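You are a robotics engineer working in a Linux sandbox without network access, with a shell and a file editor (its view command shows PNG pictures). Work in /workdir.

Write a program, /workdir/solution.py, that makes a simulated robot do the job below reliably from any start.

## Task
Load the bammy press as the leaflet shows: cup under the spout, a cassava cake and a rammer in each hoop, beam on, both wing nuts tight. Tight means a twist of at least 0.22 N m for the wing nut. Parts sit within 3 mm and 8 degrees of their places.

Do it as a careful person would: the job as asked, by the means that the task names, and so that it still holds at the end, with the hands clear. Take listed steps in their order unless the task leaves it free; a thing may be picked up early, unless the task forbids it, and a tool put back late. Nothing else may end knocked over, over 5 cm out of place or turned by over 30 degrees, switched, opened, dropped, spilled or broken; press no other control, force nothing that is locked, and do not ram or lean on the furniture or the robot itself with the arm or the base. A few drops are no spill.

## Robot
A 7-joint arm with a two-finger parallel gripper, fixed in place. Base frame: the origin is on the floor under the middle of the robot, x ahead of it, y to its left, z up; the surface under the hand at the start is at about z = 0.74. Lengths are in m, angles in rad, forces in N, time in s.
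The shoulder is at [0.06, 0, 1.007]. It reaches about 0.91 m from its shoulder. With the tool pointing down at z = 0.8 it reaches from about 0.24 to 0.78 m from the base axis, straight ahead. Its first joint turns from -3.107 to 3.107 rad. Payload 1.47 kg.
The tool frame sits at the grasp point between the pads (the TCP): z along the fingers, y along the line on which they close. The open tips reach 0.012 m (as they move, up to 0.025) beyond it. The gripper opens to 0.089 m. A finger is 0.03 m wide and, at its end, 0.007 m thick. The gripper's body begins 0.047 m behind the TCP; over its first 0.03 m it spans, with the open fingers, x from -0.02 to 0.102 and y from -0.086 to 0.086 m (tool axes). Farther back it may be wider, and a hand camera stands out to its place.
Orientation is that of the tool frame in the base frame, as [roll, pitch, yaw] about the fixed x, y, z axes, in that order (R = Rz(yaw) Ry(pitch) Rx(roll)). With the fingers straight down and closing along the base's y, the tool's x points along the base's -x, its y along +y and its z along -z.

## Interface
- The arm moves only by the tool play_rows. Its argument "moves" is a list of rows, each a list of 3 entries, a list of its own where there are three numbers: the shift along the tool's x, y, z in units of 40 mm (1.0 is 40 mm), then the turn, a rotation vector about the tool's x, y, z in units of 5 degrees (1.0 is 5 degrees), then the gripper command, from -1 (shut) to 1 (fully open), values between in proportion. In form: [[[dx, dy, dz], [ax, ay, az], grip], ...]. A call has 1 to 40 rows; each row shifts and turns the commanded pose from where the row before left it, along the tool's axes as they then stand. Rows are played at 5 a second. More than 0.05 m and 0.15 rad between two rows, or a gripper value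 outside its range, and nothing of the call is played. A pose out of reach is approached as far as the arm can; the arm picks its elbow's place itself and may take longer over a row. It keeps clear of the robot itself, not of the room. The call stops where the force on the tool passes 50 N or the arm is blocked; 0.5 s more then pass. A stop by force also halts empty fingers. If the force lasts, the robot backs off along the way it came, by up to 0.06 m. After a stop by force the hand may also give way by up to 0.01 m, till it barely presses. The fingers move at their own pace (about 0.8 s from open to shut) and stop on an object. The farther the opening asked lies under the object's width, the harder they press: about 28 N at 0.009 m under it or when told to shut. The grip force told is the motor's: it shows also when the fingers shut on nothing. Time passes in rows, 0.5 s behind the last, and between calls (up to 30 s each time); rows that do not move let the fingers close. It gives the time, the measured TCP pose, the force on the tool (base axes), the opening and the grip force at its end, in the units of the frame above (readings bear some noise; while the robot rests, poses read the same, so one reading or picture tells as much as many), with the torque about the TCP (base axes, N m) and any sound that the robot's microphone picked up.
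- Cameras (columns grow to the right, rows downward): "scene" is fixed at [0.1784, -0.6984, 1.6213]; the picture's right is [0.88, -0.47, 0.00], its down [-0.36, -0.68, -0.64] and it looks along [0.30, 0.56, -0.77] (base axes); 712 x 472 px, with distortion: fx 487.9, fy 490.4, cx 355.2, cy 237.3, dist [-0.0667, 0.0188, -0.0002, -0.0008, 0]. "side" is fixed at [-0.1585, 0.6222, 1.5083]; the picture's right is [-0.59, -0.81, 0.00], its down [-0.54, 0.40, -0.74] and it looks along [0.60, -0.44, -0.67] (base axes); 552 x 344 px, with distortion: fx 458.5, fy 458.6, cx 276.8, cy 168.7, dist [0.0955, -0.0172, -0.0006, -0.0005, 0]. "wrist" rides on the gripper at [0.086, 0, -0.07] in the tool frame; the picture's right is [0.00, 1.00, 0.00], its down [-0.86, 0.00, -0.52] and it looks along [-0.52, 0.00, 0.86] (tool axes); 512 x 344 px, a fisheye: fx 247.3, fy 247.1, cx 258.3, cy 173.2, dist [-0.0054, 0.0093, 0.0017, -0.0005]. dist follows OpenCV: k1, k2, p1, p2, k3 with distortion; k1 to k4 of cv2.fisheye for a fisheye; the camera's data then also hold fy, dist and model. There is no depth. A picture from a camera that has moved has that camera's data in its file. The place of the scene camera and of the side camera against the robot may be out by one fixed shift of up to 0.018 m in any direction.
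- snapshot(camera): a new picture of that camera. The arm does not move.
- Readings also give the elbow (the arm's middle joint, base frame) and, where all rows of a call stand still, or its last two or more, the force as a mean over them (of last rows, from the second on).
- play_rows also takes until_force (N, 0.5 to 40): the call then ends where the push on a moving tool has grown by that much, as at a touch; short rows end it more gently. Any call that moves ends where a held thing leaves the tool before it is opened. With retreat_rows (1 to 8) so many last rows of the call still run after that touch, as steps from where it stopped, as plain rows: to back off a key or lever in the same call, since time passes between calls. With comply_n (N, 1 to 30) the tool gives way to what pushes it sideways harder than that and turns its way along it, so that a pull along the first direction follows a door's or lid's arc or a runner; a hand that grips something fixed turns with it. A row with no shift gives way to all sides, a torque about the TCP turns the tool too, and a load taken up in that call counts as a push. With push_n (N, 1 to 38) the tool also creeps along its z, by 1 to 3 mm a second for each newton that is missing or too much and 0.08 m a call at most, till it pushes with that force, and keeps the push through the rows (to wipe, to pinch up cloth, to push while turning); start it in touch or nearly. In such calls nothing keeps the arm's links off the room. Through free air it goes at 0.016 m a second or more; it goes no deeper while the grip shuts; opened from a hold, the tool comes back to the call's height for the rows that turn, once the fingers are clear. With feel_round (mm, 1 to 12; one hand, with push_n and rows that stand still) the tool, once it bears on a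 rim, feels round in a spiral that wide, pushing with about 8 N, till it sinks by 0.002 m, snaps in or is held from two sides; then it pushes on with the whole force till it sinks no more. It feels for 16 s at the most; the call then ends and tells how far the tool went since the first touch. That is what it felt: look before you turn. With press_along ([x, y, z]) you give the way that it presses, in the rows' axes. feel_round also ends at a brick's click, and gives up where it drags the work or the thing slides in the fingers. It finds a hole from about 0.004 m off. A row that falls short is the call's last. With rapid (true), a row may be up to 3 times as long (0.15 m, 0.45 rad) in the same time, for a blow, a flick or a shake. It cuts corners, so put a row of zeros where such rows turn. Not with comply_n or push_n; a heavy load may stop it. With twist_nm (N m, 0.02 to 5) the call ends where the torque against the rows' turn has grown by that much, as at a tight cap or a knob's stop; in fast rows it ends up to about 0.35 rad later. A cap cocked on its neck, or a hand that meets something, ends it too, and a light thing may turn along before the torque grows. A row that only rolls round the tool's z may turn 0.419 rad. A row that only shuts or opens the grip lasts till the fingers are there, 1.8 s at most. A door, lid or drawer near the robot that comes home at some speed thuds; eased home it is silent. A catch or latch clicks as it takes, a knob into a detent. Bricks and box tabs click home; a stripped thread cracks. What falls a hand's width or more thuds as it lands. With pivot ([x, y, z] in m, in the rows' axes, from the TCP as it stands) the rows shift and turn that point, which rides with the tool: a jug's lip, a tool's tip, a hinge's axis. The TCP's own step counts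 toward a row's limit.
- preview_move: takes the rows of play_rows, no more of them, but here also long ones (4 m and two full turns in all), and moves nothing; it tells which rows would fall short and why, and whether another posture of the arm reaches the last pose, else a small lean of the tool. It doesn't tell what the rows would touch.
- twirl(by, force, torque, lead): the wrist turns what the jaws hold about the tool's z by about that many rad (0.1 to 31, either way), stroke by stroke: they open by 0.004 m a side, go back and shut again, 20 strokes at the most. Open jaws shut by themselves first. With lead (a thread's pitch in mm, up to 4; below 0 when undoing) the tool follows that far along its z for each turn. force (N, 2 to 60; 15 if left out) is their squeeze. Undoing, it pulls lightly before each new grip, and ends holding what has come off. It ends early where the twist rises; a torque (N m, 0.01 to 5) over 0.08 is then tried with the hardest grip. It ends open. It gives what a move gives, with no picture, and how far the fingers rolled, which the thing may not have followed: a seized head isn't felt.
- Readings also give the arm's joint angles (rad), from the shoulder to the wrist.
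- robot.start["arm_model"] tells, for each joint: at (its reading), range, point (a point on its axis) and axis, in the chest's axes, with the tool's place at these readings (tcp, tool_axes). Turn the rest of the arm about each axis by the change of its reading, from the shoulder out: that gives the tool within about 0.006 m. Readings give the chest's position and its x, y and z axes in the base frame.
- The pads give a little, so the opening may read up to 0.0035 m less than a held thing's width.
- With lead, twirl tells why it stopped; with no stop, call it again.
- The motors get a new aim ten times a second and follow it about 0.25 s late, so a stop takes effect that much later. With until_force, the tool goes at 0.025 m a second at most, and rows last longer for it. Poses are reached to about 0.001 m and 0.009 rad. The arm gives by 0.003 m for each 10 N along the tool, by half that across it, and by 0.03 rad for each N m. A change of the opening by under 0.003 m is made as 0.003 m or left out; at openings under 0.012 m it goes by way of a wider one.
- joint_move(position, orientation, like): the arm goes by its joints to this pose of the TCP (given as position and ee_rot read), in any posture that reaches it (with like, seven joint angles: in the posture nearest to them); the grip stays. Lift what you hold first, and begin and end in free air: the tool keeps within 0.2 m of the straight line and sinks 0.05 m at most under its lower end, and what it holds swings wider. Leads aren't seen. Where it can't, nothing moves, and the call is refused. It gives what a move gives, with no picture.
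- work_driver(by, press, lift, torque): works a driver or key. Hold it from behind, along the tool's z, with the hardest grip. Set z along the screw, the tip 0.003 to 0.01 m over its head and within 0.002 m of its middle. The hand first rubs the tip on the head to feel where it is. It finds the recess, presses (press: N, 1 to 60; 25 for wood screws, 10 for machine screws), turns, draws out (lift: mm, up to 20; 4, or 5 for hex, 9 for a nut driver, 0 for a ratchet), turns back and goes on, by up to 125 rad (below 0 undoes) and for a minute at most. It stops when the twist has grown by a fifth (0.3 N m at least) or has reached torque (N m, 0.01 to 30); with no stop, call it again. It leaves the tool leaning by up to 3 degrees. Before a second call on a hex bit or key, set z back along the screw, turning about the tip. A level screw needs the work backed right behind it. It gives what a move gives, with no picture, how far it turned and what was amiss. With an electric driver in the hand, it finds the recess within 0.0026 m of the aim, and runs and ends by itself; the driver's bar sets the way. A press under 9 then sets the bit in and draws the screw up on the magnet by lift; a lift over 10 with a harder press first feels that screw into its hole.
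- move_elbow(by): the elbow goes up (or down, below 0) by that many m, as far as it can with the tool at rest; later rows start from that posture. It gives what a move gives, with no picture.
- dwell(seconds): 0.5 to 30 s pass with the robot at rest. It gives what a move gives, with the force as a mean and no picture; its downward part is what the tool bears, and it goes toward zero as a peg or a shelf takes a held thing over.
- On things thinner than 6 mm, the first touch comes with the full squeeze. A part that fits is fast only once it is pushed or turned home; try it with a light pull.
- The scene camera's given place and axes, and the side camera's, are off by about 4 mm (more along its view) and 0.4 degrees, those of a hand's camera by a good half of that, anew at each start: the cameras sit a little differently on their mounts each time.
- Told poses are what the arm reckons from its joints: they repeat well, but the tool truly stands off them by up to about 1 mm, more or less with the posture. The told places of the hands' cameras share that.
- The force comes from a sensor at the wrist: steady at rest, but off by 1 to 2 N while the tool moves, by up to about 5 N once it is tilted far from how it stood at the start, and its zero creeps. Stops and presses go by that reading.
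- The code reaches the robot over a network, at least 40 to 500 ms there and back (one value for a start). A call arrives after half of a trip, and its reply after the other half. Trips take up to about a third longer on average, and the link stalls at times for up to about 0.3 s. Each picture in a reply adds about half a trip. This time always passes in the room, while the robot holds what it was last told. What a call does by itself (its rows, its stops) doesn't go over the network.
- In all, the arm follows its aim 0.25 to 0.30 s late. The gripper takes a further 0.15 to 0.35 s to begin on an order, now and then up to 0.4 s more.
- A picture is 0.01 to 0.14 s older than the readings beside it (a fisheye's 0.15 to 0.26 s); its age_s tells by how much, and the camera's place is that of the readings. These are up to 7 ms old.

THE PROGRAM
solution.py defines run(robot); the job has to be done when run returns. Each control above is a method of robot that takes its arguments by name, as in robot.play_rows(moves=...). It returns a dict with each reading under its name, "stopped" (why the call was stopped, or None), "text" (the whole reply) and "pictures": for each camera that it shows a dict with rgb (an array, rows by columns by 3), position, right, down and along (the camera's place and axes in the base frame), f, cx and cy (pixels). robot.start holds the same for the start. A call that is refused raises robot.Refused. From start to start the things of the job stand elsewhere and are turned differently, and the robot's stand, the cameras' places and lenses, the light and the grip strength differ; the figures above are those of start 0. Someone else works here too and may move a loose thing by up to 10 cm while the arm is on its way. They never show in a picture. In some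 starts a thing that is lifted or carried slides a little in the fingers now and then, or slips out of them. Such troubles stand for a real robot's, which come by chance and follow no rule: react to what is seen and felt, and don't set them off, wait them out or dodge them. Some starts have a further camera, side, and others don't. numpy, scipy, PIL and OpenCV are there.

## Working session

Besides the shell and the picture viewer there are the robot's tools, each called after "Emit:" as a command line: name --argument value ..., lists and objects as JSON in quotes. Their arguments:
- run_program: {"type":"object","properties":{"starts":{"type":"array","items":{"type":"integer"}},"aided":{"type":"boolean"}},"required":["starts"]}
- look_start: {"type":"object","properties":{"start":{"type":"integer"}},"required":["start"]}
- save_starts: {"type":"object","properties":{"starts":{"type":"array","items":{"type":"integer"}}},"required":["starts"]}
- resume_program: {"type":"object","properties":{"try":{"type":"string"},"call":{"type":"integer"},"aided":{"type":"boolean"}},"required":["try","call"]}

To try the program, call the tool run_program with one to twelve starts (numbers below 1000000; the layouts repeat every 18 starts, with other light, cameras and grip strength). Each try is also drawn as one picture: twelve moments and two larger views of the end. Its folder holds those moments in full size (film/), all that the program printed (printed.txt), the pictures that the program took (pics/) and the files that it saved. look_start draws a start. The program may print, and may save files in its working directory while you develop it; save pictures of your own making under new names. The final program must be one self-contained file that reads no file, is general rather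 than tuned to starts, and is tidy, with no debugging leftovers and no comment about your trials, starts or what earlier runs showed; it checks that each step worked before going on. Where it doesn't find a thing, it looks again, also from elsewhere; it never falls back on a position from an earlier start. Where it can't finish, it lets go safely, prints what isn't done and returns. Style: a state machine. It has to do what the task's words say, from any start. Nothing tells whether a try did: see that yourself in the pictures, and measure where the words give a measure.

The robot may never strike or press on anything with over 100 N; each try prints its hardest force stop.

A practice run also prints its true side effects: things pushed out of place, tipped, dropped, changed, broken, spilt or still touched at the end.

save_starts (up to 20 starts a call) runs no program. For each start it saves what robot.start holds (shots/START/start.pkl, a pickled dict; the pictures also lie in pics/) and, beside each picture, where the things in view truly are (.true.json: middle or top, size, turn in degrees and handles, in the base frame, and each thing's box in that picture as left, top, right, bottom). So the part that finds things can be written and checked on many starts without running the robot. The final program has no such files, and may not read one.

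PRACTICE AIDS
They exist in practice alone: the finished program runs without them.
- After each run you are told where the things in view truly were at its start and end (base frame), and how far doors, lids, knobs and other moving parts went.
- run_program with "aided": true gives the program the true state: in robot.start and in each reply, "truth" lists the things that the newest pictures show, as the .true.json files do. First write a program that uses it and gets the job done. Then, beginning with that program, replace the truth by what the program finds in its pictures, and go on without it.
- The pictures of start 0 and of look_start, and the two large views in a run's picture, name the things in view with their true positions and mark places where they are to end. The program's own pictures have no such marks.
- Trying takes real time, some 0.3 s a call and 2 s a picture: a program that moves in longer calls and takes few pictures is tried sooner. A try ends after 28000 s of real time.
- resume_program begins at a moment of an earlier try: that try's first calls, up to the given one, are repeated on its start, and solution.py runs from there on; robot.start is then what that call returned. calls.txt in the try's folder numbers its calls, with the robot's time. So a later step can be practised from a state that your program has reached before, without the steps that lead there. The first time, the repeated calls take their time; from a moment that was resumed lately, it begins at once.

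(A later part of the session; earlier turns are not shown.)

Emit:
run_program --starts '[108,109,110,111,112,113,114,115,116,117,118,119]' --aided false

```text
start 108: the program ran to its end; ended at 1189 s after 649 calls; force stops 0; side effects: none; picture: runs/038_start108/film.png
truly, at the start (base frame, m): enamel drip cup middle [0.65, -0.112, 0.76], turned -14.0 degrees; drain board middle [0.375, 0.154, 0.749], turned 83.0 degrees; press beam middle [0.342, -0.28, 0.75], turned -85.0 degrees; steel hoop middle [0.635, 0.082, 0.758], turned 93.0 degrees; cassava cake middle [0.355, 0.454, 0.75], turned 116.0 degrees; wooden rammer middle [0.314, -0.038, 0.758], turned -180.0 degrees; steel hoop middle [0.471, 0.543, 0.758], turned 100.0 degrees; cassava cake middle [0.651, 0.33, 0.75], turned 82.0 degrees; wooden rammer middle [0.648, -0.427, 0.758], turned 45.0 degrees; steel hoop middle [0.51, 0.219, 0.758], turned -159.0 degrees; cassava cake middle [0.546, 0.388, 0.754], turned 27.0 degrees; wooden rammer middle [0.552, -0.496, 0.758], turned 163.0 degrees; wing nut middle [0.438, -0.374, 0.749], turned 147.0 degrees; wing nut middle [0.569, -0.335, 0.749], turned 147.0 degrees; green cutting mat middle [0.558, 0.416, 0.742], turned -89.0 degrees
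truly, at the end (base frame, m): enamel drip cup middle [0.482, 0.001, 0.772], turned 17.0 degrees; drain board middle [0.531, 0.001, 0.807], turned -90.0 degrees; press beam middle [0.546, 0.0, 0.879], turned -90.0 degrees; steel hoop middle [0.546, 0.001, 0.83], turned 108.0 degrees; cassava cake middle [0.546, -0.07, 0.822], turned 11.0 degrees; wooden rammer middle [0.546, 0.0, 0.85], turned -166.0 degrees; steel hoop middle [0.546, -0.07, 0.83], turned -20.0 degrees; cassava cake middle [0.546, 0.001, 0.822], turned 59.0 degrees; wooden rammer middle [0.546, 0.07, 0.85], turned 106.0 degrees; steel hoop middle [0.546, 0.071, 0.83], turned 51.0 degrees; cassava cake middle [0.545, 0.071, 0.822], turned 29.0 degrees; wooden rammer middle [0.546, -0.071, 0.85], turned 179.0 degrees; wing nut middle [0.545, -0.125, 0.9], turned -162.0 degrees; wing nut middle [0.545, 0.125, 0.9], turned 101.0 degrees; leaflet middle [0.796, 0.038, 0.873], turned -89.0 degrees
cup in place
drain board in place
hoop in place
hoop in place
hoop in place
cake in place
cake in place
cake in place
rammer in place
rammer in place
rammer in place
beam in place
wing nut turned to 0.42 N m
wing nut in place
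wing nut turned to 0.50 N m
wing nut in place
the press is loaded

start 109: the program ran to its end; ended at 1322 s after 664 calls; force stops 0; side effects: none; picture: runs/038_start109/film.png
truly, at the start (base frame, m): enamel drip cup middle [0.572, -0.177, 0.76], turned 170.0 degrees; drain board middle [0.264, 0.21, 0.749], turned -84.0 degrees; press beam middle [0.31, -0.163, 0.75], turned -85.0 degrees; steel hoop middle [0.441, 0.314, 0.758], turned -41.0 degrees; cassava cake middle [0.483, 0.553, 0.75], turned -172.0 degrees; wooden rammer middle [0.608, -0.086, 0.758], turned -4.0 degrees; steel hoop middle [0.556, 0.363, 0.758], turned -27.0 degrees; cassava cake middle [0.246, 0.427, 0.75], turned 80.0 degrees; wooden rammer middle [0.416, -0.19, 0.758], turned 46.0 degrees; steel hoop middle [0.366, 0.203, 0.758], turned -169.0 degrees; cassava cake middle [0.324, 0.567, 0.75], turned -68.0 degrees; wooden rammer middle [0.575, -0.288, 0.758], turned 178.0 degrees; wing nut middle [0.672, -0.284, 0.749], turned -104.0 degrees; wing nut middle [0.673, -0.375, 0.749], turned -135.0 degrees; green cutting mat middle [0.46, 0.46, 0.742], turned -90.0 degrees
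truly, at the end (base frame, m): enamel drip cup middle [0.432, 0.05, 0.772], turned -176.0 degrees; drain board middle [0.481, 0.05, 0.807], turned -90.0 degrees; press beam middle [0.496, 0.05, 0.879], turned -90.0 degrees; steel hoop middle [0.495, 0.121, 0.83], turned -26.0 degrees; cassava cake middle [0.494, 0.121, 0.822], turned 164.0 degrees; wooden rammer middle [0.496, 0.05, 0.85], turned 11.0 degrees; steel hoop middle [0.496, -0.02, 0.83], turned 3.0 degrees; cassava cake middle [0.495, 0.05, 0.822], turned 17.0 degrees; wooden rammer middle [0.496, 0.12, 0.85], turned 106.0 degrees; steel hoop middle [0.495, 0.051, 0.83], turned 146.0 degrees; cassava cake middle [0.496, -0.019, 0.822], turned -167.0 degrees; wooden rammer middle [0.495, -0.02, 0.85], turned 179.0 degrees; wing nut middle [0.495, 0.175, 0.9], turned -131.0 degrees; wing nut middle [0.495, -0.075, 0.9], turned 173.0 degrees; leaflet middle [0.77, -0.029, 0.873], turned -92.0 degrees
cup in place
drain board in place
take: the fingers missed the hoop
hoop in place
hoop in place
hoop in place
cake in place
cake in place
cake in place
rammer in place
rammer in place
rammer in place
beam in place
wing nut turned to 0.37 N m
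wing nut in place
wing nut turned to 0.45 N m
wing nut in place
the press is loaded

start 110: the program ran to its end; ended at 1307 s after 672 calls; force stops 0; side effects: none; picture: runs/038_start110/film.png
truly, at the start (base frame, m): enamel drip cup middle [0.392, 0.206, 0.76], turned -89.0 degrees; drain board middle [0.225, 0.345, 0.749], turned -47.0 degrees; press beam middle [0.676, 0.196, 0.75], turned -131.0 degrees; steel hoop middle [0.305, 0.608, 0.758], turned -86.0 degrees; cassava cake middle [0.013, 0.558, 0.75], turned 163.0 degrees; wooden rammer middle [0.486, 0.004, 0.758], turned -58.0 degrees; steel hoop middle [0.469, 0.563, 0.758], turned -144.0 degrees; cassava cake middle [0.19, 0.501, 0.75], turned -47.0 degrees; wooden rammer middle [0.69, 0.048, 0.758], turned -131.0 degrees; steel hoop middle [0.108, 0.509, 0.758], turned 44.0 degrees; cassava cake middle [0.101, 0.775, 0.75], turned 29.0 degrees; wooden rammer middle [0.5, 0.113, 0.758], turned 148.0 degrees; wing nut middle [0.751, 0.149, 0.749], turned -60.0 degrees; wing nut middle [0.584, 0.418, 0.749], turned 107.0 degrees
truly, at the end (base frame, m): enamel drip cup middle [0.411, 0.34, 0.772], turned -73.0 degrees; drain board middle [0.446, 0.375, 0.807], turned -45.0 degrees; press beam middle [0.457, 0.385, 0.879], turned -45.0 degrees; steel hoop middle [0.407, 0.435, 0.83], turned -175.0 degrees; cassava cake middle [0.407, 0.436, 0.822], turned 173.0 degrees; wooden rammer middle [0.407, 0.435, 0.85], turned 17.0 degrees; steel hoop middle [0.457, 0.386, 0.83], turned 171.0 degrees; cassava cake middle [0.456, 0.386, 0.822], turned -79.0 degrees; wooden rammer middle [0.507, 0.336, 0.85], turned -115.0 degrees; steel hoop middle [0.506, 0.336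, 0.83], turned 55.0 degrees; cassava cake middle [0.508, 0.334, 0.822], turned -32.0 degrees; wooden rammer middle [0.458, 0.386, 0.85], turned 177.0 degrees; wing nut middle [0.544, 0.297, 0.9], turned -132.0 degrees; wing nut middle [0.368, 0.474, 0.9], turned -77.0 degrees; leaflet middle [0.657, 0.583, 0.873], turned -46.0 degrees
cup in place
drain board in place
hoop in place
hoop in place
hoop in place
cake in place
cake in place
cake in place
rammer in place
rammer in place
rammer in place
take: stopped in row 4: the held thing left the tool; the commanded pose is now the measured one
beam in place
wing nut turned to 0.51 N m
wing nut in place
wing nut turned to 0.42 N m
wing nut in place
the press is loaded

start 111: the program ran to its end; ended at 1367 s after 680 calls; force stops 0; side effects: none; picture: runs/038_start111/film.png
truly, at the start (base frame, m): enamel drip cup middle [0.734, -0.102, 0.76], turned -82.0 degrees; drain board middle [0.412, 0.158, 0.749], turned -97.0 degrees; press beam middle [0.399, -0.21, 0.75], turned -88.0 degrees; steel hoop middle [0.429, 0.522, 0.758], turned 138.0 degrees; cassava cake middle [0.606, 0.526, 0.75], turned 69.0 degrees; wooden rammer middle [0.329, -0.216, 0.758], turned -106.0 degrees; steel hoop middle [0.38, 0.407, 0.758], turned 6.0 degrees; cassava cake middle [0.661, 0.24, 0.75], turned -153.0 degrees; wooden rammer middle [0.76, -0.44, 0.758], turned 1.0 degrees; steel hoop middle [0.527, 0.236, 0.758], turned 42.0 degrees; cassava cake middle [0.723, 0.433, 0.75], turned 105.0 degrees; wooden rammer middle [0.647, -0.328, 0.758], turned 84.0 degrees; wing nut middle [0.475, -0.104, 0.749], turned 116.0 degrees; wing nut middle [0.498, -0.347, 0.749], turned -110.0 degrees
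truly, at the end (base frame, m): enamel drip cup middle [0.532, 0.0, 0.772], turned -35.0 degrees; drain board middle [0.581, 0.0, 0.807], turned -90.0 degrees; press beam middle [0.595, 0.0, 0.879], turned 90.0 degrees; steel hoop middle [0.596, -0.07, 0.83], turned 138.0 degrees; cassava cake middle [0.595, -0.07, 0.822], turned -21.0 degrees; wooden rammer middle [0.596, 0.07, 0.85], turned -30.0 degrees; steel hoop middle [0.596, 0.07, 0.83], turned 22.0 degrees; cassava cake middle [0.595, 0.001, 0.822], turned -171.0 degrees; wooden rammer middle [0.596, -0.07, 0.85], turned 48.0 degrees; steel hoop middle [0.595, 0.0, 0.83], turned -5.0 degrees; cassava cake middle [0.595, 0.07, 0.822], turned 97.0 degrees; wooden rammer middle [0.596, 0.0, 0.85], turned 114.0 degrees; wing nut middle [0.595, 0.125, 0.9], turned -122.0 degrees; wing nut middle [0.595, -0.125, 0.9], turned -161.0 degrees
cup in place
drain board in place
hoop in place
hoop in place
hoop in place
cake in place
cake in place
cake in place
rammer in place
rammer in place
rammer in place
beam in place
wing nut turned to 0.51 N m
wing nut in place
wing nut turned to 0.46 N m
wing nut in place
the press is loaded

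start 112: the program ran to its end; ended at 1150 s after 637 calls; force stops 0; side effects: none; picture: runs/038_start112/film.png
truly, at the start (base frame, m): enamel drip cup middle [0.521, -0.333, 0.76], turned 115.0 degrees; drain board middle [0.269, 0.115, 0.749], turned -114.0 degrees; press beam middle [0.319, -0.247, 0.75], turned 113.0 degrees; steel hoop middle [0.264, 0.346, 0.758], turned -109.0 degrees; cassava cake middle [0.428, 0.324, 0.752], turned 148.0 degrees; wooden rammer middle [0.414, -0.515, 0.758], turned 78.0 degrees; steel hoop middle [0.592, 0.099, 0.758], turned 32.0 degrees; cassava cake middle [0.441, 0.208, 0.75], turned 171.0 degrees; wooden rammer middle [0.653, -0.408, 0.758], turned -104.0 degrees; steel hoop middle [0.528, 0.214, 0.758], turned 69.0 degrees; cassava cake middle [0.658, 0.289, 0.75], turned -139.0 degrees; wooden rammer middle [0.617, -0.282, 0.758], turned 93.0 degrees; wing nut middle [0.622, -0.132, 0.749], turned 57.0 degrees; wing nut middle [0.542, -0.441, 0.749], turned 81.0 degrees
truly, at the end (base frame, m): enamel drip cup middle [0.432, -0.05, 0.772], turned 145.0 degrees; drain board middle [0.481, -0.05, 0.807], turned -90.0 degrees; press beam middle [0.495, -0.05, 0.879], turned 90.0 degrees; steel hoop middle [0.496, -0.12, 0.83], turned -109.0 degrees; cassava cake middle [0.496, -0.119, 0.822], turned 79.0 degrees; wooden rammer middle [0.496, -0.12, 0.85], turned 108.0 degrees; steel hoop middle [0.496, -0.049, 0.83], turned 32.0 degrees; cassava cake middle [0.496, -0.049, 0.822], turned 147.0 degrees; wooden rammer middle [0.496, 0.02, 0.85], turned -45.0 degrees; steel hoop middle [0.496, 0.02, 0.83], turned -24.0 degrees; cassava cake middle [0.496, 0.02, 0.822], turned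 -124.0 degrees; wooden rammer middle [0.496, -0.05, 0.85], turned 123.0 degrees; wing nut middle [0.495, 0.075, 0.9], turned -147.0 degrees; wing nut middle [0.495, -0.175, 0.9], turned 170.0 degrees; leaflet middle [0.769, -0.123, 0.873], turned -89.0 degrees
cup in place
drain board in place
hoop in place
hoop in place
hoop in place
cake in place
cake in place
cake in place
rammer in place
rammer in place
rammer in place
beam in place
wing nut turned to 0.44 N m
wing nut in place
wing nut turned to 0.41 N m
wing nut in place
the press is loaded

start 113: the program ran to its end; ended at 1387 s after 736 calls; force stops 0; side effects: none; picture: runs/038_start113/film.png
truly, at the start (base frame, m): enamel drip cup middle [0.384, -0.035, 0.76], turned 17.0 degrees; drain board middle [0.326, 0.179, 0.749], turned -111.0 degrees; press beam middle [0.305, -0.187, 0.75], turned -95.0 degrees; steel hoop middle [0.706, 0.307, 0.758], turned 79.0 degrees; cassava cake middle [0.355, 0.427, 0.75], turned 2.0 degrees; wooden rammer middle [0.523, -0.265, 0.758], turned 57.0 degrees; steel hoop middle [0.489, 0.29, 0.758], turned -27.0 degrees; cassava cake middle [0.421, 0.515, 0.75], turned 177.0 degrees; wooden rammer middle [0.488, -0.473, 0.758], turned -82.0 degrees; steel hoop middle [0.321, 0.518, 0.758], turned 35.0 degrees; cassava cake middle [0.622, 0.223, 0.75], turned 14.0 degrees; wooden rammer middle [0.713, -0.337, 0.758], turned 148.0 degrees; wing nut middle [0.624, 0.058, 0.749], turned 2.0 degrees; wing nut middle [0.523, -0.357, 0.749], turned -41.0 degrees
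truly, at the end (base frame, m): enamel drip cup middle [0.481, 0.0, 0.772], turned 68.0 degrees; drain board middle [0.531, 0.0, 0.807], turned -90.0 degrees; press beam middle [0.546, 0.0, 0.879], turned 90.0 degrees; steel hoop middle [0.546, 0.07, 0.83], turned 109.0 degrees; cassava cake middle [0.546, 0.07, 0.822], turned -6.0 degrees; wooden rammer middle [0.546, 0.0, 0.85], turned 87.0 degrees; steel hoop middle [0.546, 0.0, 0.83], turned -57.0 degrees; cassava cake middle [0.546, -0.07, 0.822], turned 75.0 degrees; wooden rammer middle [0.545, -0.071, 0.85], turned -66.0 degrees; steel hoop middle [0.546, -0.07, 0.83], turned -85.0 degrees; cassava cake middle [0.546, 0.0, 0.822], turned -7.0 degrees; wooden rammer middle [0.545, 0.07, 0.85], turned -153.0 degrees; wing nut middle [0.545, 0.125, 0.9], turned -134.0 degrees; wing nut middle [0.545, -0.125, 0.9], turned -162.0 degrees; leaflet middle [0.824, 0.031, 0.873], turned -93.0 degrees
insert: the cup is not in the hand as it should be
cup in place
drain board in place
hoop in place
hoop in place
hoop in place
insert: stopped in row 9: the held thing left the tool; the commanded pose is now the measured one
cake in place
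cake in place
cake in place
rammer in place
rammer in place
rammer in place
beam in place
wing nut turned to 0.43 N m
wing nut in place
wing nut turned to 0.49 N m
wing nut in place
the press is loaded

start 114: the program ran to its end; ended at 1568 s after 761 calls; force stops 0; side effects: none; picture: runs/038_start114/film.png
truly, at the start (base frame, m): enamel drip cup middle [0.619, -0.106, 0.76], turned -55.0 degrees; drain board middle [0.26, 0.008, 0.749], turned -93.0 degrees; press beam middle [0.267, -0.411, 0.75], turned 106.0 degrees; steel hoop middle [0.608, 0.164, 0.758], turned -152.0 degrees; cassava cake middle [0.29, 0.31, 0.75], turned -118.0 degrees; wooden rammer middle [0.624, -0.442, 0.758], turned -93.0 degrees; steel hoop middle [0.422, 0.079, 0.758], turned 162.0 degrees; cassava cake middle [0.712, 0.261, 0.75], turned 126.0 degrees; wooden rammer middle [0.653, -0.643, 0.758], turned -133.0 degrees; steel hoop middle [0.571, 0.07, 0.758], turned 81.0 degrees; cassava cake middle [0.436, 0.387, 0.75], turned -112.0 degrees; wooden rammer middle [0.495, -0.609, 0.758], turned -88.0 degrees; wing nut middle [0.469, -0.5, 0.749], turned -32.0 degrees; wing nut middle [0.535, -0.457, 0.749], turned -127.0 degrees; leaflet middle [0.792, -0.175, 0.873], turned -91.0 degrees
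truly, at the end (base frame, m): enamel drip cup middle [0.432, -0.15, 0.772], turned -40.0 degrees; drain board middle [0.481, -0.151, 0.807], turned -90.0 degrees; press beam middle [0.496, -0.151, 0.879], turned 90.0 degrees; steel hoop middle [0.496, -0.222, 0.83], turned 133.0 degrees; cassava cake middle [0.496, -0.081, 0.822], turned 147.0 degrees; wooden rammer middle [0.496, -0.152, 0.85], turned -65.0 degrees; steel hoop middle [0.496, -0.081, 0.83], turned 42.0 degrees; cassava cake middle [0.495, -0.15, 0.822], turned 84.0 degrees; wooden rammer middle [0.495, -0.222, 0.85], turned -124.0 degrees; steel hoop middle [0.496, -0.151, 0.83], turned 36.0 degrees; cassava cake middle [0.496, -0.221, 0.822], turned 158.0 degrees; wooden rammer middle [0.496, -0.081, 0.85], turned -68.0 degrees; wing nut middle [0.495, -0.275, 0.9], turned -12.0 degrees; wing nut middle [0.495, -0.025, 0.9], turned -142.0 degrees
cup in place
drain board in place
hoop in place
hoop in place
hoop in place
cake in place
cake in place
cake in place
rammer in place
bring: stopped in row 15: the held thing left the tool; the commanded pose is now the measured one
rammer in place
rammer in place
beam in place
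wing nut turned to 0.47 N m
wing nut in place
set_aside: stopped in row 16: the held thing left the tool; the commanded pose is now the measured one
wing nut turned to 0.45 N m
wing nut in place
the press is loaded

start 115: the program ran to its end; ended at 1570 s after 825 calls; force stops 0; side effects: none; picture: runs/038_start115/film.png
truly, at the start (base frame, m): enamel drip cup middle [0.35, -0.263, 0.76], turned -1.0 degrees; drain board middle [0.287, 0.11, 0.749], turned -96.0 degrees; press beam middle [0.288, -0.295, 0.75], turned -91.0 degrees; steel hoop middle [0.58, 0.011, 0.758], turned -59.0 degrees; cassava cake middle [0.681, 0.184, 0.75], turned 100.0 degrees; wooden rammer middle [0.227, -0.332, 0.758], turned -112.0 degrees; steel hoop middle [0.288, 0.337, 0.758], turned -149.0 degrees; cassava cake middle [0.543, 0.263, 0.752], turned -14.0 degrees; wooden rammer middle [0.664, -0.43, 0.758], turned 55.0 degrees; steel hoop middle [0.528, 0.432, 0.758], turned -109.0 degrees; cassava cake middle [0.741, 0.27, 0.75], turned 144.0 degrees; wooden rammer middle [0.398, -0.48, 0.758], turned -136.0 degrees; wing nut middle [0.495, -0.379, 0.749], turned 67.0 degrees; wing nut middle [0.596, -0.154, 0.749], turned 111.0 degrees
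truly, at the end (base frame, m): 
cup in place
drain board in place
hoop in place
take: the hoop is not in the hand as it should be
hoop in place
hoop in place
cake in place
cake in place
cake in place
rammer in place
bring: stopped in row 6: the held thing left the tool; the commanded pose is now the measured one
rammer in place
rammer in place
beam in place
wing nut turned to 0.41 N m
wing nut in place
take: stopped in row 4: the held thing left the tool; the commanded pose is now the measured one
wing nut turned to 0.51 N m
wing nut in place
the press is loaded

start 116: the program ran to its end; ended at 1223 s after 679 calls; force stops 0; side effects: none; picture: runs/038_start116/film.png
truly, at the start (base frame, m): enamel drip cup middle [0.292, 0.297, 0.76], turned 126.0 degrees; drain board middle [0.091, 0.432, 0.749], turned -42.0 degrees; press beam middle [0.535, -0.006, 0.75], turned 137.0 degrees; steel hoop middle [0.292, 0.609, 0.758], turned 17.0 degrees; cassava cake middle [0.366, 0.641, 0.75], turned 63.0 degrees; wooden rammer middle [0.832, 0.227, 0.758], turned -25.0 degrees; steel hoop middle [0.245, 0.536, 0.758], turned -170.0 degrees; cassava cake middle [-0.03, 0.645, 0.75], turned 138.0 degrees; wooden rammer middle [0.429, 0.225, 0.758], turned 164.0 degrees; steel hoop middle [0.232, 0.804, 0.758], turned -39.0 degrees; cassava cake middle [0.141, 0.816, 0.75], turned -112.0 degrees; wooden rammer middle [0.733, 0.267, 0.758], turned -43.0 degrees; wing nut middle [0.61, 0.187, 0.749], turned 24.0 degrees; wing nut middle [0.693, 0.02, 0.749], turned -13.0 degrees
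truly, at the end (base frame, m): enamel drip cup middle [0.411, 0.34, 0.772], turned 126.0 degrees; drain board middle [0.446, 0.375, 0.807], turned -45.0 degrees; press beam middle [0.457, 0.385, 0.879], turned -45.0 degrees; steel hoop middle [0.406, 0.435, 0.83], turned 48.0 degrees; cassava cake middle [0.456, 0.386, 0.822], turned 51.0 degrees; wooden rammer middle [0.506, 0.337, 0.85], turned -22.0 degrees; steel hoop middle [0.456, 0.386, 0.83], turned 145.0 degrees; cassava cake middle [0.505, 0.336, 0.822], turned 35.0 degrees; wooden rammer middle [0.456, 0.386, 0.85], turned 179.0 degrees; steel hoop middle [0.506, 0.337, 0.83], turned -9.0 degrees; cassava cake middle [0.406, 0.435, 0.822], turned -113.0 degrees; wooden rammer middle [0.407, 0.435, 0.85], turned 17.0 degrees; wing nut middle [0.368, 0.474, 0.9], turned -77.0 degrees; wing nut middle [0.544, 0.297, 0.9], turned -117.0 degrees
cup in place
drain board in place
hoop in place
hoop in place
hoop in place
cake in place
cake in place
cake in place
rammer in place
rammer in place
rammer in place
beam in place
wing nut turned to 0.49 N m
wing nut in place
wing nut turned to 0.46 N m
wing nut in place
the press is loaded

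start 117: the program ran to its end; ended at 1578 s after 681 calls; force stops 0; side effects: none; picture: runs/038_start117/film.png
truly, at the start (base frame, m): enamel drip cup middle [0.228, -0.349, 0.76], turned 6.0 degrees; drain board middle [0.25, 0.311, 0.749], turned 93.0 degrees; press beam middle [0.291, -0.177, 0.75], turned -90.0 degrees; steel hoop middle [0.311, 0.109, 0.758], turned -154.0 degrees; cassava cake middle [0.638, 0.435, 0.75], turned -105.0 degrees; wooden rammer middle [0.495, -0.385, 0.758], turned 47.0 degrees; steel hoop middle [0.621, 0.105, 0.758], turned 3.0 degrees; cassava cake middle [0.586, 0.186, 0.75], turned -11.0 degrees; wooden rammer middle [0.353, -0.307, 0.758], turned -150.0 degrees; steel hoop middle [0.4, 0.297, 0.758], turned -82.0 degrees; cassava cake middle [0.491, 0.312, 0.75], turned -133.0 degrees; wooden rammer middle [0.374, -0.233, 0.758], turned 44.0 degrees; wing nut middle [0.684, -0.316, 0.749], turned 106.0 degrees; wing nut middle [0.452, -0.276, 0.749], turned -28.0 degrees
truly, at the end (base frame, m): enamel drip cup middle [0.431, 0.0, 0.772], turned 22.0 degrees; drain board middle [0.481, 0.0, 0.807], turned -90.0 degrees; press beam middle [0.496, 0.001, 0.879], turned -90.0 degrees; steel hoop middle [0.495, 0.07, 0.83], turned 115.0 degrees; cassava cake middle [0.496, -0.069, 0.822], turned -179.0 degrees; wooden rammer middle [0.496, -0.07, 0.85], turned 62.0 degrees; steel hoop middle [0.496, 0.0, 0.83], turned -57.0 degrees; cassava cake middle [0.495, -0.001, 0.822], turned 6.0 degrees; wooden rammer middle [0.496, 0.07, 0.85], turned -75.0 degrees; steel hoop middle [0.496, -0.069, 0.83], turned -67.0 degrees; cassava cake middle [0.495, 0.07, 0.822], turned -124.0 degrees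; wooden rammer middle [0.496, 0.0, 0.85], turned 74.0 degrees; wing nut middle [0.495, 0.125, 0.9], turned 134.0 degrees; wing nut middle [0.495, -0.125, 0.9], turned -163.0 degrees; leaflet middle [0.778, -0.04, 0.873], turned -87.0 degrees
cup in place
drain board in place
hoop in place
hoop in place
hoop in place
cake in place
cake in place
cake in place
rammer in place
rammer in place
rammer in place
beam in place
wing nut turned to 0.50 N m
wing nut in place
wing nut turned to 0.47 N m
wing nut in place
the press is loaded

start 118: the program ran to its end; ended at 1248 s after 688 calls; force stops 0; side effects: none; picture: runs/038_start118/film.png
truly, at the start (base frame, m): enamel drip cup middle [0.284, -0.614, 0.76], turned 172.0 degrees; drain board middle [0.357, -0.121, 0.749], turned -135.0 degrees; press beam middle [0.07, -0.579, 0.75], turned -118.0 degrees; steel hoop middle [0.64, -0.312, 0.758], turned -110.0 degrees; cassava cake middle [0.754, -0.312, 0.75], turned 46.0 degrees; wooden rammer middle [0.099, -0.383, 0.758], turned -3.0 degrees; steel hoop middle [0.516, 0.073, 0.758], turned -158.0 degrees; cassava cake middle [0.745, -0.226, 0.75], turned 57.0 degrees; wooden rammer middle [0.176, -0.275, 0.758], turned 53.0 degrees; steel hoop middle [0.549, -0.243, 0.758], turned 98.0 degrees; cassava cake middle [0.591, 0.109, 0.75], turned 52.0 degrees; wooden rammer middle [0.016, -0.412, 0.758], turned 105.0 degrees; wing nut middle [0.28, -0.706, 0.749], turned 126.0 degrees; wing nut middle [0.242, -0.752, 0.749], turned -66.0 degrees
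truly, at the end (base frame, m): enamel drip cup middle [0.34, -0.341, 0.772], turned -158.0 degrees; drain board middle [0.375, -0.376, 0.807], turned -135.0 degrees; press beam middle [0.386, -0.386, 0.879], turned -135.0 degrees; steel hoop middle [0.436, -0.336, 0.83], turned -64.0 degrees; cassava cake middle [0.384, -0.386, 0.822], turned 46.0 degrees; wooden rammer middle [0.435, -0.336, 0.85], turned 71.0 degrees; steel hoop middle [0.337, -0.436, 0.83], turned -157.0 degrees; cassava cake middle [0.435, -0.336, 0.822], turned 81.0 degrees; wooden rammer middle [0.385, -0.386, 0.85], turned 69.0 degrees; steel hoop middle [0.385, -0.386, 0.83], turned 9.0 degrees; cassava cake middle [0.336, -0.435, 0.822], turned -57.0 degrees; wooden rammer middle [0.336, -0.436, 0.85], turned 117.0 degrees; wing nut middle [0.474, -0.297, 0.9], turned -180.0 degrees; wing nut middle [0.297, -0.474, 0.9], turned 151.0 degrees; leaflet middle [0.601, -0.579, 0.873], turned -132.0 degrees
cup in place
drain board in place
hoop in place
hoop in place
hoop in place
cake in place
cake in place
cake in place
rammer in place
rammer in place
rammer in place
beam in place
wing nut turned to 0.43 N m
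wing nut in place
set_aside: stopped in row 25: the held thing left the tool; the commanded pose is now the measured one
wing nut turned to 0.56 N m
wing nut in place
the press is loaded

start 119: the program ran to its end; ended at 1387 s after 678 calls; force stops 0; side effects: none; picture: runs/038_start119/film.png
truly, at the start (base frame, m): enamel drip cup middle [0.67, -0.164, 0.76], turned -136.0 degrees; drain board middle [0.359, 0.138, 0.749], turned 88.0 degrees; press beam middle [0.355, -0.395, 0.75], turned 94.0 degrees; steel hoop middle [0.49, 0.162, 0.758], turned -8.0 degrees; cassava cake middle [0.529, 0.486, 0.75], turned -144.0 degrees; wooden rammer middle [0.367, -0.118, 0.758], turned -45.0 degrees; steel hoop middle [0.346, 0.439, 0.758], turned 123.0 degrees; cassava cake middle [0.671, 0.203, 0.75], turned -31.0 degrees; wooden rammer middle [0.623, -0.519, 0.758], turned -84.0 degrees; steel hoop middle [0.655, 0.284, 0.758], turned 115.0 degrees; cassava cake middle [0.487, 0.232, 0.75], turned 92.0 degrees; wooden rammer middle [0.636, -0.315, 0.758], turned 8.0 degrees; wing nut middle [0.726, -0.367, 0.749], turned -60.0 degrees; wing nut middle [0.479, -0.314, 0.749], turned 47.0 degrees
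truly, at the end (base frame, m): enamel drip cup middle [0.482, -0.05, 0.772], turned -122.0 degrees; drain board middle [0.531, -0.05, 0.807], turned -90.0 degrees; press beam middle [0.546, -0.05, 0.879], turned 90.0 degrees; steel hoop middle [0.544, -0.05, 0.83], turned -99.0 degrees; cassava cake middle [0.546, -0.12, 0.822], turned 121.0 degrees; wooden rammer middle [0.545, -0.05, 0.85], turned -28.0 degrees; steel hoop middle [0.546, -0.12, 0.83], turned 2.0 degrees; cassava cake middle [0.545, -0.05, 0.822], turned -46.0 degrees; wooden rammer middle [0.546, -0.12, 0.85], turned -68.0 degrees; steel hoop middle [0.546, 0.02, 0.83], turned 161.0 degrees; cassava cake middle [0.545, 0.02, 0.822], turned 100.0 degrees; wooden rammer middle [0.545, 0.02, 0.85], turned 68.0 degrees; wing nut middle [0.545, -0.175, 0.9], turned -179.0 degrees; wing nut middle [0.545, 0.075, 0.9], turned -147.0 degrees; leaflet middle [0.836, -0.017, 0.873], turned -90.0 degrees
cup in place
drain board in place
hoop in place
hoop in place
hoop in place
cake in place
cake in place
cake in place
take: the fingers missed the rammer
rammer in place
rammer in place
rammer in place
beam in place
wing nut turned to 0.37 N m
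wing nut in place
wing nut turned to 0.48 N m
wing nut in place
the press is loaded
```

View /workdir/runs/038_start115/film.png

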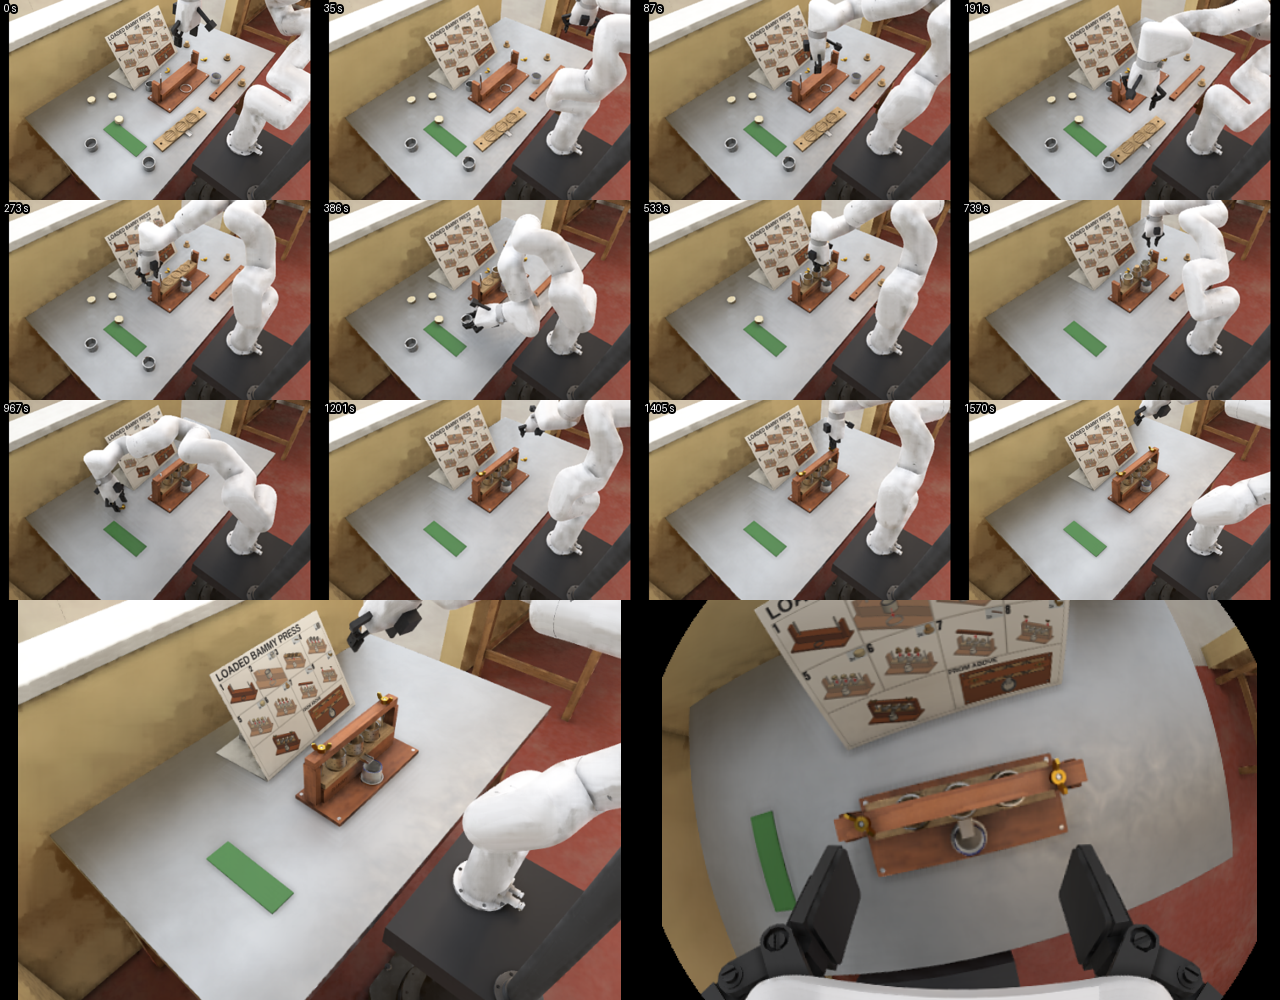

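```bash
cd /workdir; cmp solution.py dev/final_b.txt && echo "final build in place"; ls runs/038_start115 runs/038_start115/film; ls runs/038_start115/pics | tail -8; tail -8 runs/038_start115/calls.txt; cat runs/038_start115/printed.txt | tail -8
```

```text
final build in place
runs/038_start115:
calls.txt
film
film.png
pics
printed.txt
solution.py

runs/038_start115/film:
00_0s.png
01_35s.png
02_87s.png
03_191s.png
04_273s.png
05_386s.png
06_533s.png
07_739s.png
08_967s.png
09_1201s.png
10_1405s.png
11_1570s.png
780_wrist.json
780_wrist.png
874_wrist.json
874_wrist.png
879_wrist.json
879_wrist.png
883_wrist.json
883_wrist.png
818 1560.9 s play_rows
819 1562.9 s joint_move
820 1564.0 s dwell
821 1564.2 s snapshot
822 1567.0 s play_rows
823 1568.7 s joint_move
824 1569.8 s dwell
825 1570.0 s snapshot
rammer in place
beam in place
wing nut turned to 0.41 N m
wing nut in place
take: stopped in row 4: the held thing left the tool; the commanded pose is now the measured one
wing nut turned to 0.51 N m
wing nut in place
the press is loaded
```

```bash
cd /workdir/dev; ls ../runs/038_start115/pics | grep png | tr '\n' ' ' | tail -c 900; echo; cat ../runs/038_start115/pics/883_wrist.json; echo; sed -n 1,110p vision.py
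```

```text
png 320_wrist.png 323_wrist.png 326_wrist.png 349_wrist.png 352_wrist.png 355_wrist.png 379_wrist.png 383_wrist.png 387_wrist.png 394_wrist.png 397_wrist.png 407_wrist.png 411_wrist.png 414_wrist.png 421_wrist.png 429_wrist.png 432_wrist.png 440_wrist.png 448_wrist.png 452_wrist.png 456_wrist.png 460_wrist.png 463_wrist.png 470_wrist.png 473_wrist.png 482_wrist.png 487_wrist.png 490_wrist.png 497_wrist.png 500_wrist.png 509_wrist.png 513_wrist.png 516_wrist.png 523_wrist.png 526_wrist.png 533_wrist.png 540_wrist.png 543_wrist.png 546_wrist.png 560_wrist.png 563_wrist.png 578_wrist.png 581_wrist.png 588_wrist.png 591_wrist.png 686_wrist.png 690_wrist.png 693_wrist.png 706_wrist.png 709_wrist.png 721_wrist.png 725_wrist.png 729_wrist.png 732_wrist.png 735_wrist.png 749_wrist.png 752_wrist.png 766_wrist.png 769_wrist.png 776_wrist.png 780_wrist.png 874_wrist.png 879_wrist.png 883_wrist.png 
{"position": [0.4957, -0.1019, 1.2402], "right": [-0.2307, -0.9731, 0.0004], "down": [-0.9731, 0.2307, 0.0019], "along": [-0.002, 0.0, -1.0], "f": 247.3, "cx": 258.3, "cy": 173.2, "fy": 247.1, "dist": [-0.0054, 0.0093, 0.0017, -0.0005], "model": "fisheye", "age_s": 0.216}


# ---- Pictures ----

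class Camera:
    """What is learnt about the wrist camera: how it sits on its mount, and how it renders grey."""

    def __init__(self):
        self.mount, self.grey = np.eye(4), np.zeros(3, np.float32)


def log_colours(rgb):
    logs = np.log(cv2.GaussianBlur(rgb.astype(np.float32), (0, 0), 0.9) + 4)
    return np.stack([logs[..., 0] - logs[..., 1], logs[..., 1] - logs[..., 2], logs[..., 1]], -1)


def edge_field(image):
    """Edge strength (saturating at 1) times the cosine and sine of twice the edge's normal angle."""
    gx, gy = (cv2.Sobel(image, cv2.CV_32F, *order) / 8 for order in ((1, 0), (0, 1)))
    field = np.stack([(gx * gx - gy * gy).sum(2), 2 * (gx * gy).sum(2)], -1)
    return field / (np.linalg.norm(field, axis=2, keepdims=True) + 40)


def sample(grid, uv):
    u = np.clip(np.rint(uv[..., 0]), 0, grid.shape[1] - 1).astype(int)
    v = np.clip(np.rint(uv[..., 1]), 0, grid.shape[0] - 1).astype(int)
    return grid[v, u]


class View:
    """One picture of the wrist camera."""

    def __init__(self, picture, width, camera):
        self.picture, self.camera = picture, camera
        axes = np.c_[picture["right"], picture["down"], picture["along"]]
        self.told = frame(Rotation.from_matrix(axes).as_matrix(), picture["position"])
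        self.tool = self.told @ inv(CAMERA)
        self.image = cv2.GaussianBlur(picture["rgb"].astype(np.float32), (0, 0), 0.6)
        self.colours = log_colours(picture["rgb"])
        solids = hand_shape(round(width, 3)).solids
        self.width, self.free, self.free_of_palm = width, self._free_of(solids[:7]), self._free_of(solids[6:7])
        self.cache, self.unclaimed = {}, np.full(self.free.shape, np.inf)

    def without(self, things):
        """This view with the outlines of known things rubbed out, so that they are not taken for something else."""
        blank = np.ones(self.free.shape, np.uint8)
        for thing in things:
            points, uv, normals = self.outline(thing.kind.shape, thing.pose)
            length = thing.kind.shape.pitch * self.picture["f"] / np.linalg.norm(points - self.eye, axis=1, keepdims=True)
            half = normals[:, ::-1] * [1, -1] * length / 2
            cv2.polylines(blank, list(np.rint(np.stack([uv - half, uv + half], 1)).astype(np.int32)), False, 0)
        view = copy(self)
        view.cache, view.unclaimed = {}, cv2.distanceTransform(blank, cv2.DIST_L2, 3)
        return view

    @property
    def pose(self):
        return self.told @ self.camera.mount

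    @property
    def eye(self):
        return self.pose[:3, 3]

    def project(self, points):
        p, k = self.picture, self.picture["dist"]
        local = carry(inv(self.pose), points)
        radius = np.hypot(local[..., 0], local[..., 1]) + 1e-12
        angle = np.minimum(np.arctan2(radius, local[..., 2]), 1.5)
        a2 = angle * angle
        scale = angle * (1 + a2 * (k[0] + a2 * (k[1] + a2 * (k[2] + a2 * k[3])))) / radius
        return local[..., :2] * scale[..., None] * [p["f"], p["fy"]] + [p["cx"], p["cy"]]

    def _free_of(self, solids):
        p = self.picture
        v, u = np.indices(self.image.shape[:2])
        blocked = (np.hypot(u - p["cx"], v - p["cy"]) > 1.02 * p["f"]).astype(np.uint8)
        for _, _, corners in solids:
            between = (corners[:, None] + corners[None]).reshape(-1, 3) / 2
            uv = self.project(carry(self.tool, between))
            cv2.fillConvexPoly(blocked, cv2.convexHull(np.rint(uv).astype(np.int32)), 1)
        blocked[[0, -1]], blocked[:, [0, -1]] = 1, 1
        return cv2.dilate(blocked, np.ones((7, 7), np.uint8)) == 0

    def likeness(self, tint):
        if tint not in self.cache:
            colours = self.colours - self.camera.grey
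            off = (colours[..., :2] - tint[:2]) / tint[2:]
            like = np.exp(-0.25 * (off ** 2).sum(2) ** 2 / 2)
            if tint is BRASS:  # it mirrors: a lamp makes it bright and pale, wood makes it deep red
                pale, red = self.likeness(GLINT) * (colours[..., 2] > 0.3), (colours[..., 1] > 0.8) & (colours[..., 0] > 0)
                like = np.max([like, pale, red], 0)
            self.cache[tint] = like.astype(np.float32)
        return self.cache[tint]

    def edges(self, zoom):
        """The edge field of the picture shrunk by `zoom`, at full size."""
        if zoom not in self.cache:
            small = cv2.resize(self.image, None, fx=1 / zoom, fy=1 / zoom, interpolation=cv2.INTER_AREA)
            field = cv2.resize(cv2.GaussianBlur(edge_field(small), (0, 0), 0.6), self.image.shape[1::-1])
            self.cache[zoom] = field * (self.unclaimed > 0.5 + zoom)[..., None]
        return self.cache[zoom]

    def shows(self, points, screens=()):
        uv = self.project(points)
        between_fingers = np.abs((points - self.tool[:3, 3]) @ self.tool[:3, 1]) < self.width / 2 + 0.001
        shown = sample(self.free, uv) | between_fingers & sample(self.free_of_palm, uv)
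        for thing in screens:
            back = inv(thing.pose)
            shown[shown] = ~thing.kind.shape.hides(carry(back, self.eye), carry(back, points[shown]), 0.0005)
        return shown
```

```bash
cd /workdir/dev; grep -n "^def \|^class " vision.py world.py; sed -n '/^def fit/,/^def sharpen/p' vision.py; sed -n '/^def sharpen/,/^def [a-r]/p' vision.py | head -30
```

```text
vision.py:5:class Camera:
vision.py:12:def log_colours(rgb):
vision.py:17:def edge_field(image):
vision.py:24:def sample(grid, uv):
vision.py:30:class View:
vision.py:143:def twist(x):
vision.py:147:def fit(views, thing, slack, screens=(), reaches=(3, 2, 1.5, 1.5), axes=np.eye(3), calibrate=False):
vision.py:179:def nearness(view, points):
vision.py:183:def colour_scores(views, kind, pose, shifts, screens=()):
vision.py:194:def edge_scores(views, kind, pose, shifts, screens=(), blur=0.0016):
vision.py:213:def held_pose(view, kind, hold):
vision.py:232:def blue_rim(views, thing):
vision.py:242:def mouth_merit(views, pose):
vision.py:249:def shows_cake(view, top):
vision.py:257:def resting(kind, R, spot):
vision.py:264:def at_rest(kind, R):
vision.py:273:def rest_turns(kind, tilts):
vision.py:284:def sweep(views, kind, spots, turns, screens=(), most=5):
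world.py:5:class TableMap:
world.py:42:def best_views(views, point, screens, count=3):
world.py:46:def sharpen(views, thing, slack, screens=()):
world.py:54:def gap(a, pose_a, b, pose_b, enough=0.05):
world.py:64:class World:
def fit(views, thing, slack, screens=(), reaches=(3, 2, 1.5, 1.5), axes=np.eye(3), calibrate=False):
    """Move a thing's outline onto the edges. `slack` is the spread allowed in shift and turn along `axes`."""
    camera, pose, middle = views[0].camera, thing.pose, thing.middle
    slack = np.r_[slack, np.array([0.004] * 3 + [0.007] * 3) * calibrate] + 1e-9
    pivot, x, mount = frame(axes, middle), np.zeros(12), camera.mount
    for reach in reaches:
        rows, offsets, trust = [], [], []
        for view in views:
            points, uv, normals = view.outline(thing.kind.shape, pose, screens)
            if len(points) == 0:
                continue
            pull = np.stack([((view.project(points + 1e-5 * e) - uv) * normals).sum(1) for e in np.eye(3)], 1) / 1e-5
            lens = view.pose[:3, :3]
            rows.append(np.hstack([pull @ axes, np.cross(points - middle, pull) @ axes,
                                   -pull @ lens, -np.cross(points - view.eye, pull) @ lens]))
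            found = view.nearest_edges(uv, normals, reach)
            offsets.append(found[0])
            trust.append(found[1])
        if not rows:
            break
        J, offsets, trust, step = np.vstack(rows) * slack, np.concatenate(offsets), np.concatenate(trust), np.zeros(12)
        for i in range(8):
            weight = trust / (1 + ((offsets - J @ step) / max(0.6, reach * 0.7 ** i)) ** 2) ** 2
            step = np.linalg.solve(J.T @ (J * weight[:, None]) + np.eye(12), J.T @ (weight * offsets) - x / slack)
        x += step * slack
        pose = pivot @ twist(x[:6]) @ inv(pivot) @ thing.pose
        if calibrate:
            camera.mount = mount @ twist(x[6:])
    edges = edge_scores(views, thing.kind, pose, HERE, screens, 0)[0]
    return Thing(thing.kind, pose, edges * colour_scores(views, thing.kind, pose, HERE, screens)[0], edges)


def nearness(view, points):
    return (0.3 / np.linalg.norm(points - view.eye, axis=-1)) ** 3


def colour_scores(views, kind, pose, shifts, screens=()):
    """For each shift of the pose: how well the pictures show the kind's tint there (0 to 1)."""
    skin, total, weights = carry(pose, kind.skin), 0.0, 1e-6
    for view in views:
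        points = skin + shifts[:, None]
        weight = view.shows(points.reshape(-1, 3), screens).reshape(points.shape[:2]) * nearness(view, points[:, :1])
        total = total + (weight * sample(view.likeness(kind.tint), view.project(points))).sum(1)
        weights = weights + weight.sum(1)
    return total / weights


def edge_scores(views, kind, pose, shifts, screens=(), blur=0.0016):
    """For each small shift of the pose: how well edges of every bearing follow the outline (up to 1), forgiving about `blur`."""
    total, weights, whole = np.zeros(len(shifts)), 1e-9, 0.0
    for view in views:
        points, _, normals = view.outline(kind.shape, pose, screens)
        if len(points) == 0:
            continue
        weight = nearness(view, points.mean(0))
        zoom = max(1.0, round(2 * blur * view.picture["f"] / np.linalg.norm(points.mean(0) - view.eye)) / 2)
        wanted = np.c_[normals[:, 0] ** 2 - normals[:, 1] ** 2, 2 * normals[:, 0] * normals[:, 1]]
        support = (sample(view.edges(zoom), view.project(points + shifts[:, None])) * wanted).sum(2)
        bearing = np.floor(np.arctan2(wanted[:, 1], wanted[:, 0]) * 2 / np.pi) % 4
        weakest = np.min([support[:, bearing == b].mean(1) for b in range(4) if (bearing == b).mean() > 0.1], 0)
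        total += weight * len(points) * (support.mean(1) + weakest) / 2
        weights += weight * len(points)
        whole = max(whole, weight * 0.25 * len(kind.shape.points))
    return total / max(weights, whole)


def held_pose(view, kind, hold):
    """Where the picture shows a thing to sit in the hand, given where it sat; None if it isn't there.

    Round things are squashed a little by the jaws, so their size tells nothing: they are only followed downward."""
    expected, axes = view.tool @ hold, view.tool[:3, :3]
    pivot = view.tool @ frame(p=(0, 0, fingertip(view.width) - 0.008))
    slides = lattice(np.arange(-8, 9) * 0.001 if kind.order else [0], [0], np.arange(-4, 15) * 0.001)
    shifts = slides[:, :1] * axes[:, 0] - slides[:, 2:] * UP
    doubt = 6 * np.linalg.norm(slides * [2, 0, 1], axis=1)
    guesses = []
    for pitch in np.arange(-6, 7) * (0.02 if kind.long else 0.06) if kind.order else [0]:
        pose = pivot @ frame(turn([0, pitch, 0])) @ inv(pivot) @ expected
        merit = edge_scores([view], kind, pose, shifts, (), 0.0008) - doubt - 0.4 * abs(pitch)
        guesses.append((merit.max(), shifted(pose, shifts[merit.argmax()]), pitch))
    merit, pose, pitch = max(guesses, key=lambda g: g[0])
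    slack = (0.001, 0.0002, 0.0005, 0.0005, 0.03 if pitch else 0.003, 0.001) if kind.order else (0.0002, 0, 0.0001, 0, 0, 0)
    return inv(view.tool) @ fit([view], Thing(kind, pose), slack, (), (2, 1.5, 1.5), axes).pose if merit > 0.12 else None


def blue_rim(views, thing):
    """How much bluer a tube's rim is than both grey and what lies next to it."""
    blues = []
    for view in views:
        inner, rim, outer = (sample(view.colours, view.project(carry(thing.pose, around(radius, [thing.kind.height]))))[:, 1]
                             for radius in (0.018, 0.0237, 0.03))
        blues += list(np.minimum(view.camera.grey[1], (inner + outer) / 2) - rim)
    return np.percentile(blues, 65)


def mouth_merit(views, pose):
    """How well a lying cup has its mouth at this end: by its edges, and by a glimpse of the blue rim."""
    rim = carry(pose, around(0.025, [CUP.height - 0.0005], 24))
    blues = [view.camera.grey[1] - sample(view.colours, view.project(rim))[:, 1] for view in views]
    return edge_scores(views, CUP, pose, HERE, (), 0)[0] + 2 * np.percentile(blues, 95)


def shows_cake(view, top):
    """Whether the inside of a hoop is pale at this point, as a cake is, and not dark and brown like the board below."""
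    points = top + around(0.006, [0])
    red, _, light = np.median(sample(view.colours, view.project(points)), 0) - view.camera.grey
    steep = (view.eye - top)[2] > 0.8 * np.linalg.norm(view.eye - top)
    return steep and view.shows(points).all() and light - 5 * red > -1.0


def resting(kind, R, spot):
    """The pose, turned by R, with the middle over `spot` and the lowest corner at its height."""
    middle = R @ UP * kind.height / 2
    low = (kind.shape.corners @ R[2]).min()
    return frame(R, np.asarray(spot) - [middle[0], middle[1], low if abs(low) > 0.0012 else 0])


def at_rest(kind, R):
    """The orientations near R in which a thing can lie still. A nut on its side may have rolled onto one wing."""
    tilt = min(kind.rests, key=lambda t: abs(np.radians(t) - math.acos(np.clip(R[2, 2], -1, 1))))
    if tilt % 180 == 0:
        return [Rotation.align_vectors([UP * np.sign(R[2, 2])], [R[:, 2]])[0].as_matrix() @ R]
    lying = about_z(heading(R[:, 2]) + np.pi / 2) @ turn([np.radians(tilt), 0, 0])
    return [lying @ about_z(roll) for roll in ((0, -0.31, 0.31) if kind is NUT and tilt == 90 else [0])]


def rest_turns(kind, tilts):
    turns = []
    for tilt in tilts:
        upright = tilt % 180 == 0
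        span = 2 * np.pi / kind.order if upright and kind.order else 2 * np.pi
        step = min(0.3, 0.008 / np.abs(kind.shape.points).max())
        count = 1 if upright and not kind.order else math.ceil(span / max(step, 0.07))
        turns += [about_z(span * i / count) @ turn([np.radians(tilt), 0, 0]) for i in range(count)]
    return turns


def sweep(views, kind, spots, turns, screens=(), most=5):
    """The best places among `spots` for a thing of this kind, in any of these orientations."""
    views = [v for v in views if v.shows(spots).any()]
    lifted = spots + UP * min(kind.height, 0.02) / 2
    likely = np.zeros(len(spots), bool)
    for view in views:
        uv = view.project(lifted)
        reach = int(0.012 * view.picture["f"] / (view.eye[2] - spots[0, 2])) * 2 + 1
        busy = cv2.blur(np.linalg.norm(view.edges(1.0), axis=2), (2 * reach, 2 * reach))
        tinted = cv2.blur(view.likeness(kind.tint), (reach, reach))
        likely |= sample(view.free, uv) & (sample(tinted, uv) > 0.2) & ((sample(busy, uv) > 0.15) | (kind is PRESS))
    spots = spots[likely]
    if len(spots) == 0:
        return []
    poses = [resting(kind, R, np.zeros(3)) for R in turns]
    colour = np.array([colour_scores(views, kind, pose, spots) for pose in poses])
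    colour[colour < max(0.35, 0.8 * colour.max() if kind.long else 0)] = 0
    tiles = np.unique(np.floor(spots[:, :2] / 0.04), axis=0, return_inverse=True)[1].ravel()
    scores = np.zeros(colour.shape)
    for i, pose in enumerate(poses):
        for tile in np.unique(tiles[colour[i] > 0]):
            members = np.flatnonzero((tiles == tile) & (colour[i] > 0))
            centre = spots[members].mean(0)
            near = sorted((v for v in views if v.shows(centre[None] + UP * 0.02, screens)[0]), key=lambda v: -nearness(v, centre))
            scores[i, members] = colour[i, members] * edge_scores(near[:3], kind, shifted(pose, centre), spots[members] - centre)
    found = []
    while len(found) < most and scores.max() > 0.12:
        i, j = np.unravel_index(scores.argmax(), scores.shape)
        found.append(Thing(kind, shifted(poses[i], spots[j]), scores[i, j]))
        scores[:, np.linalg.norm(spots - spots[j], axis=1) < 0.016] = 0
    return found
```

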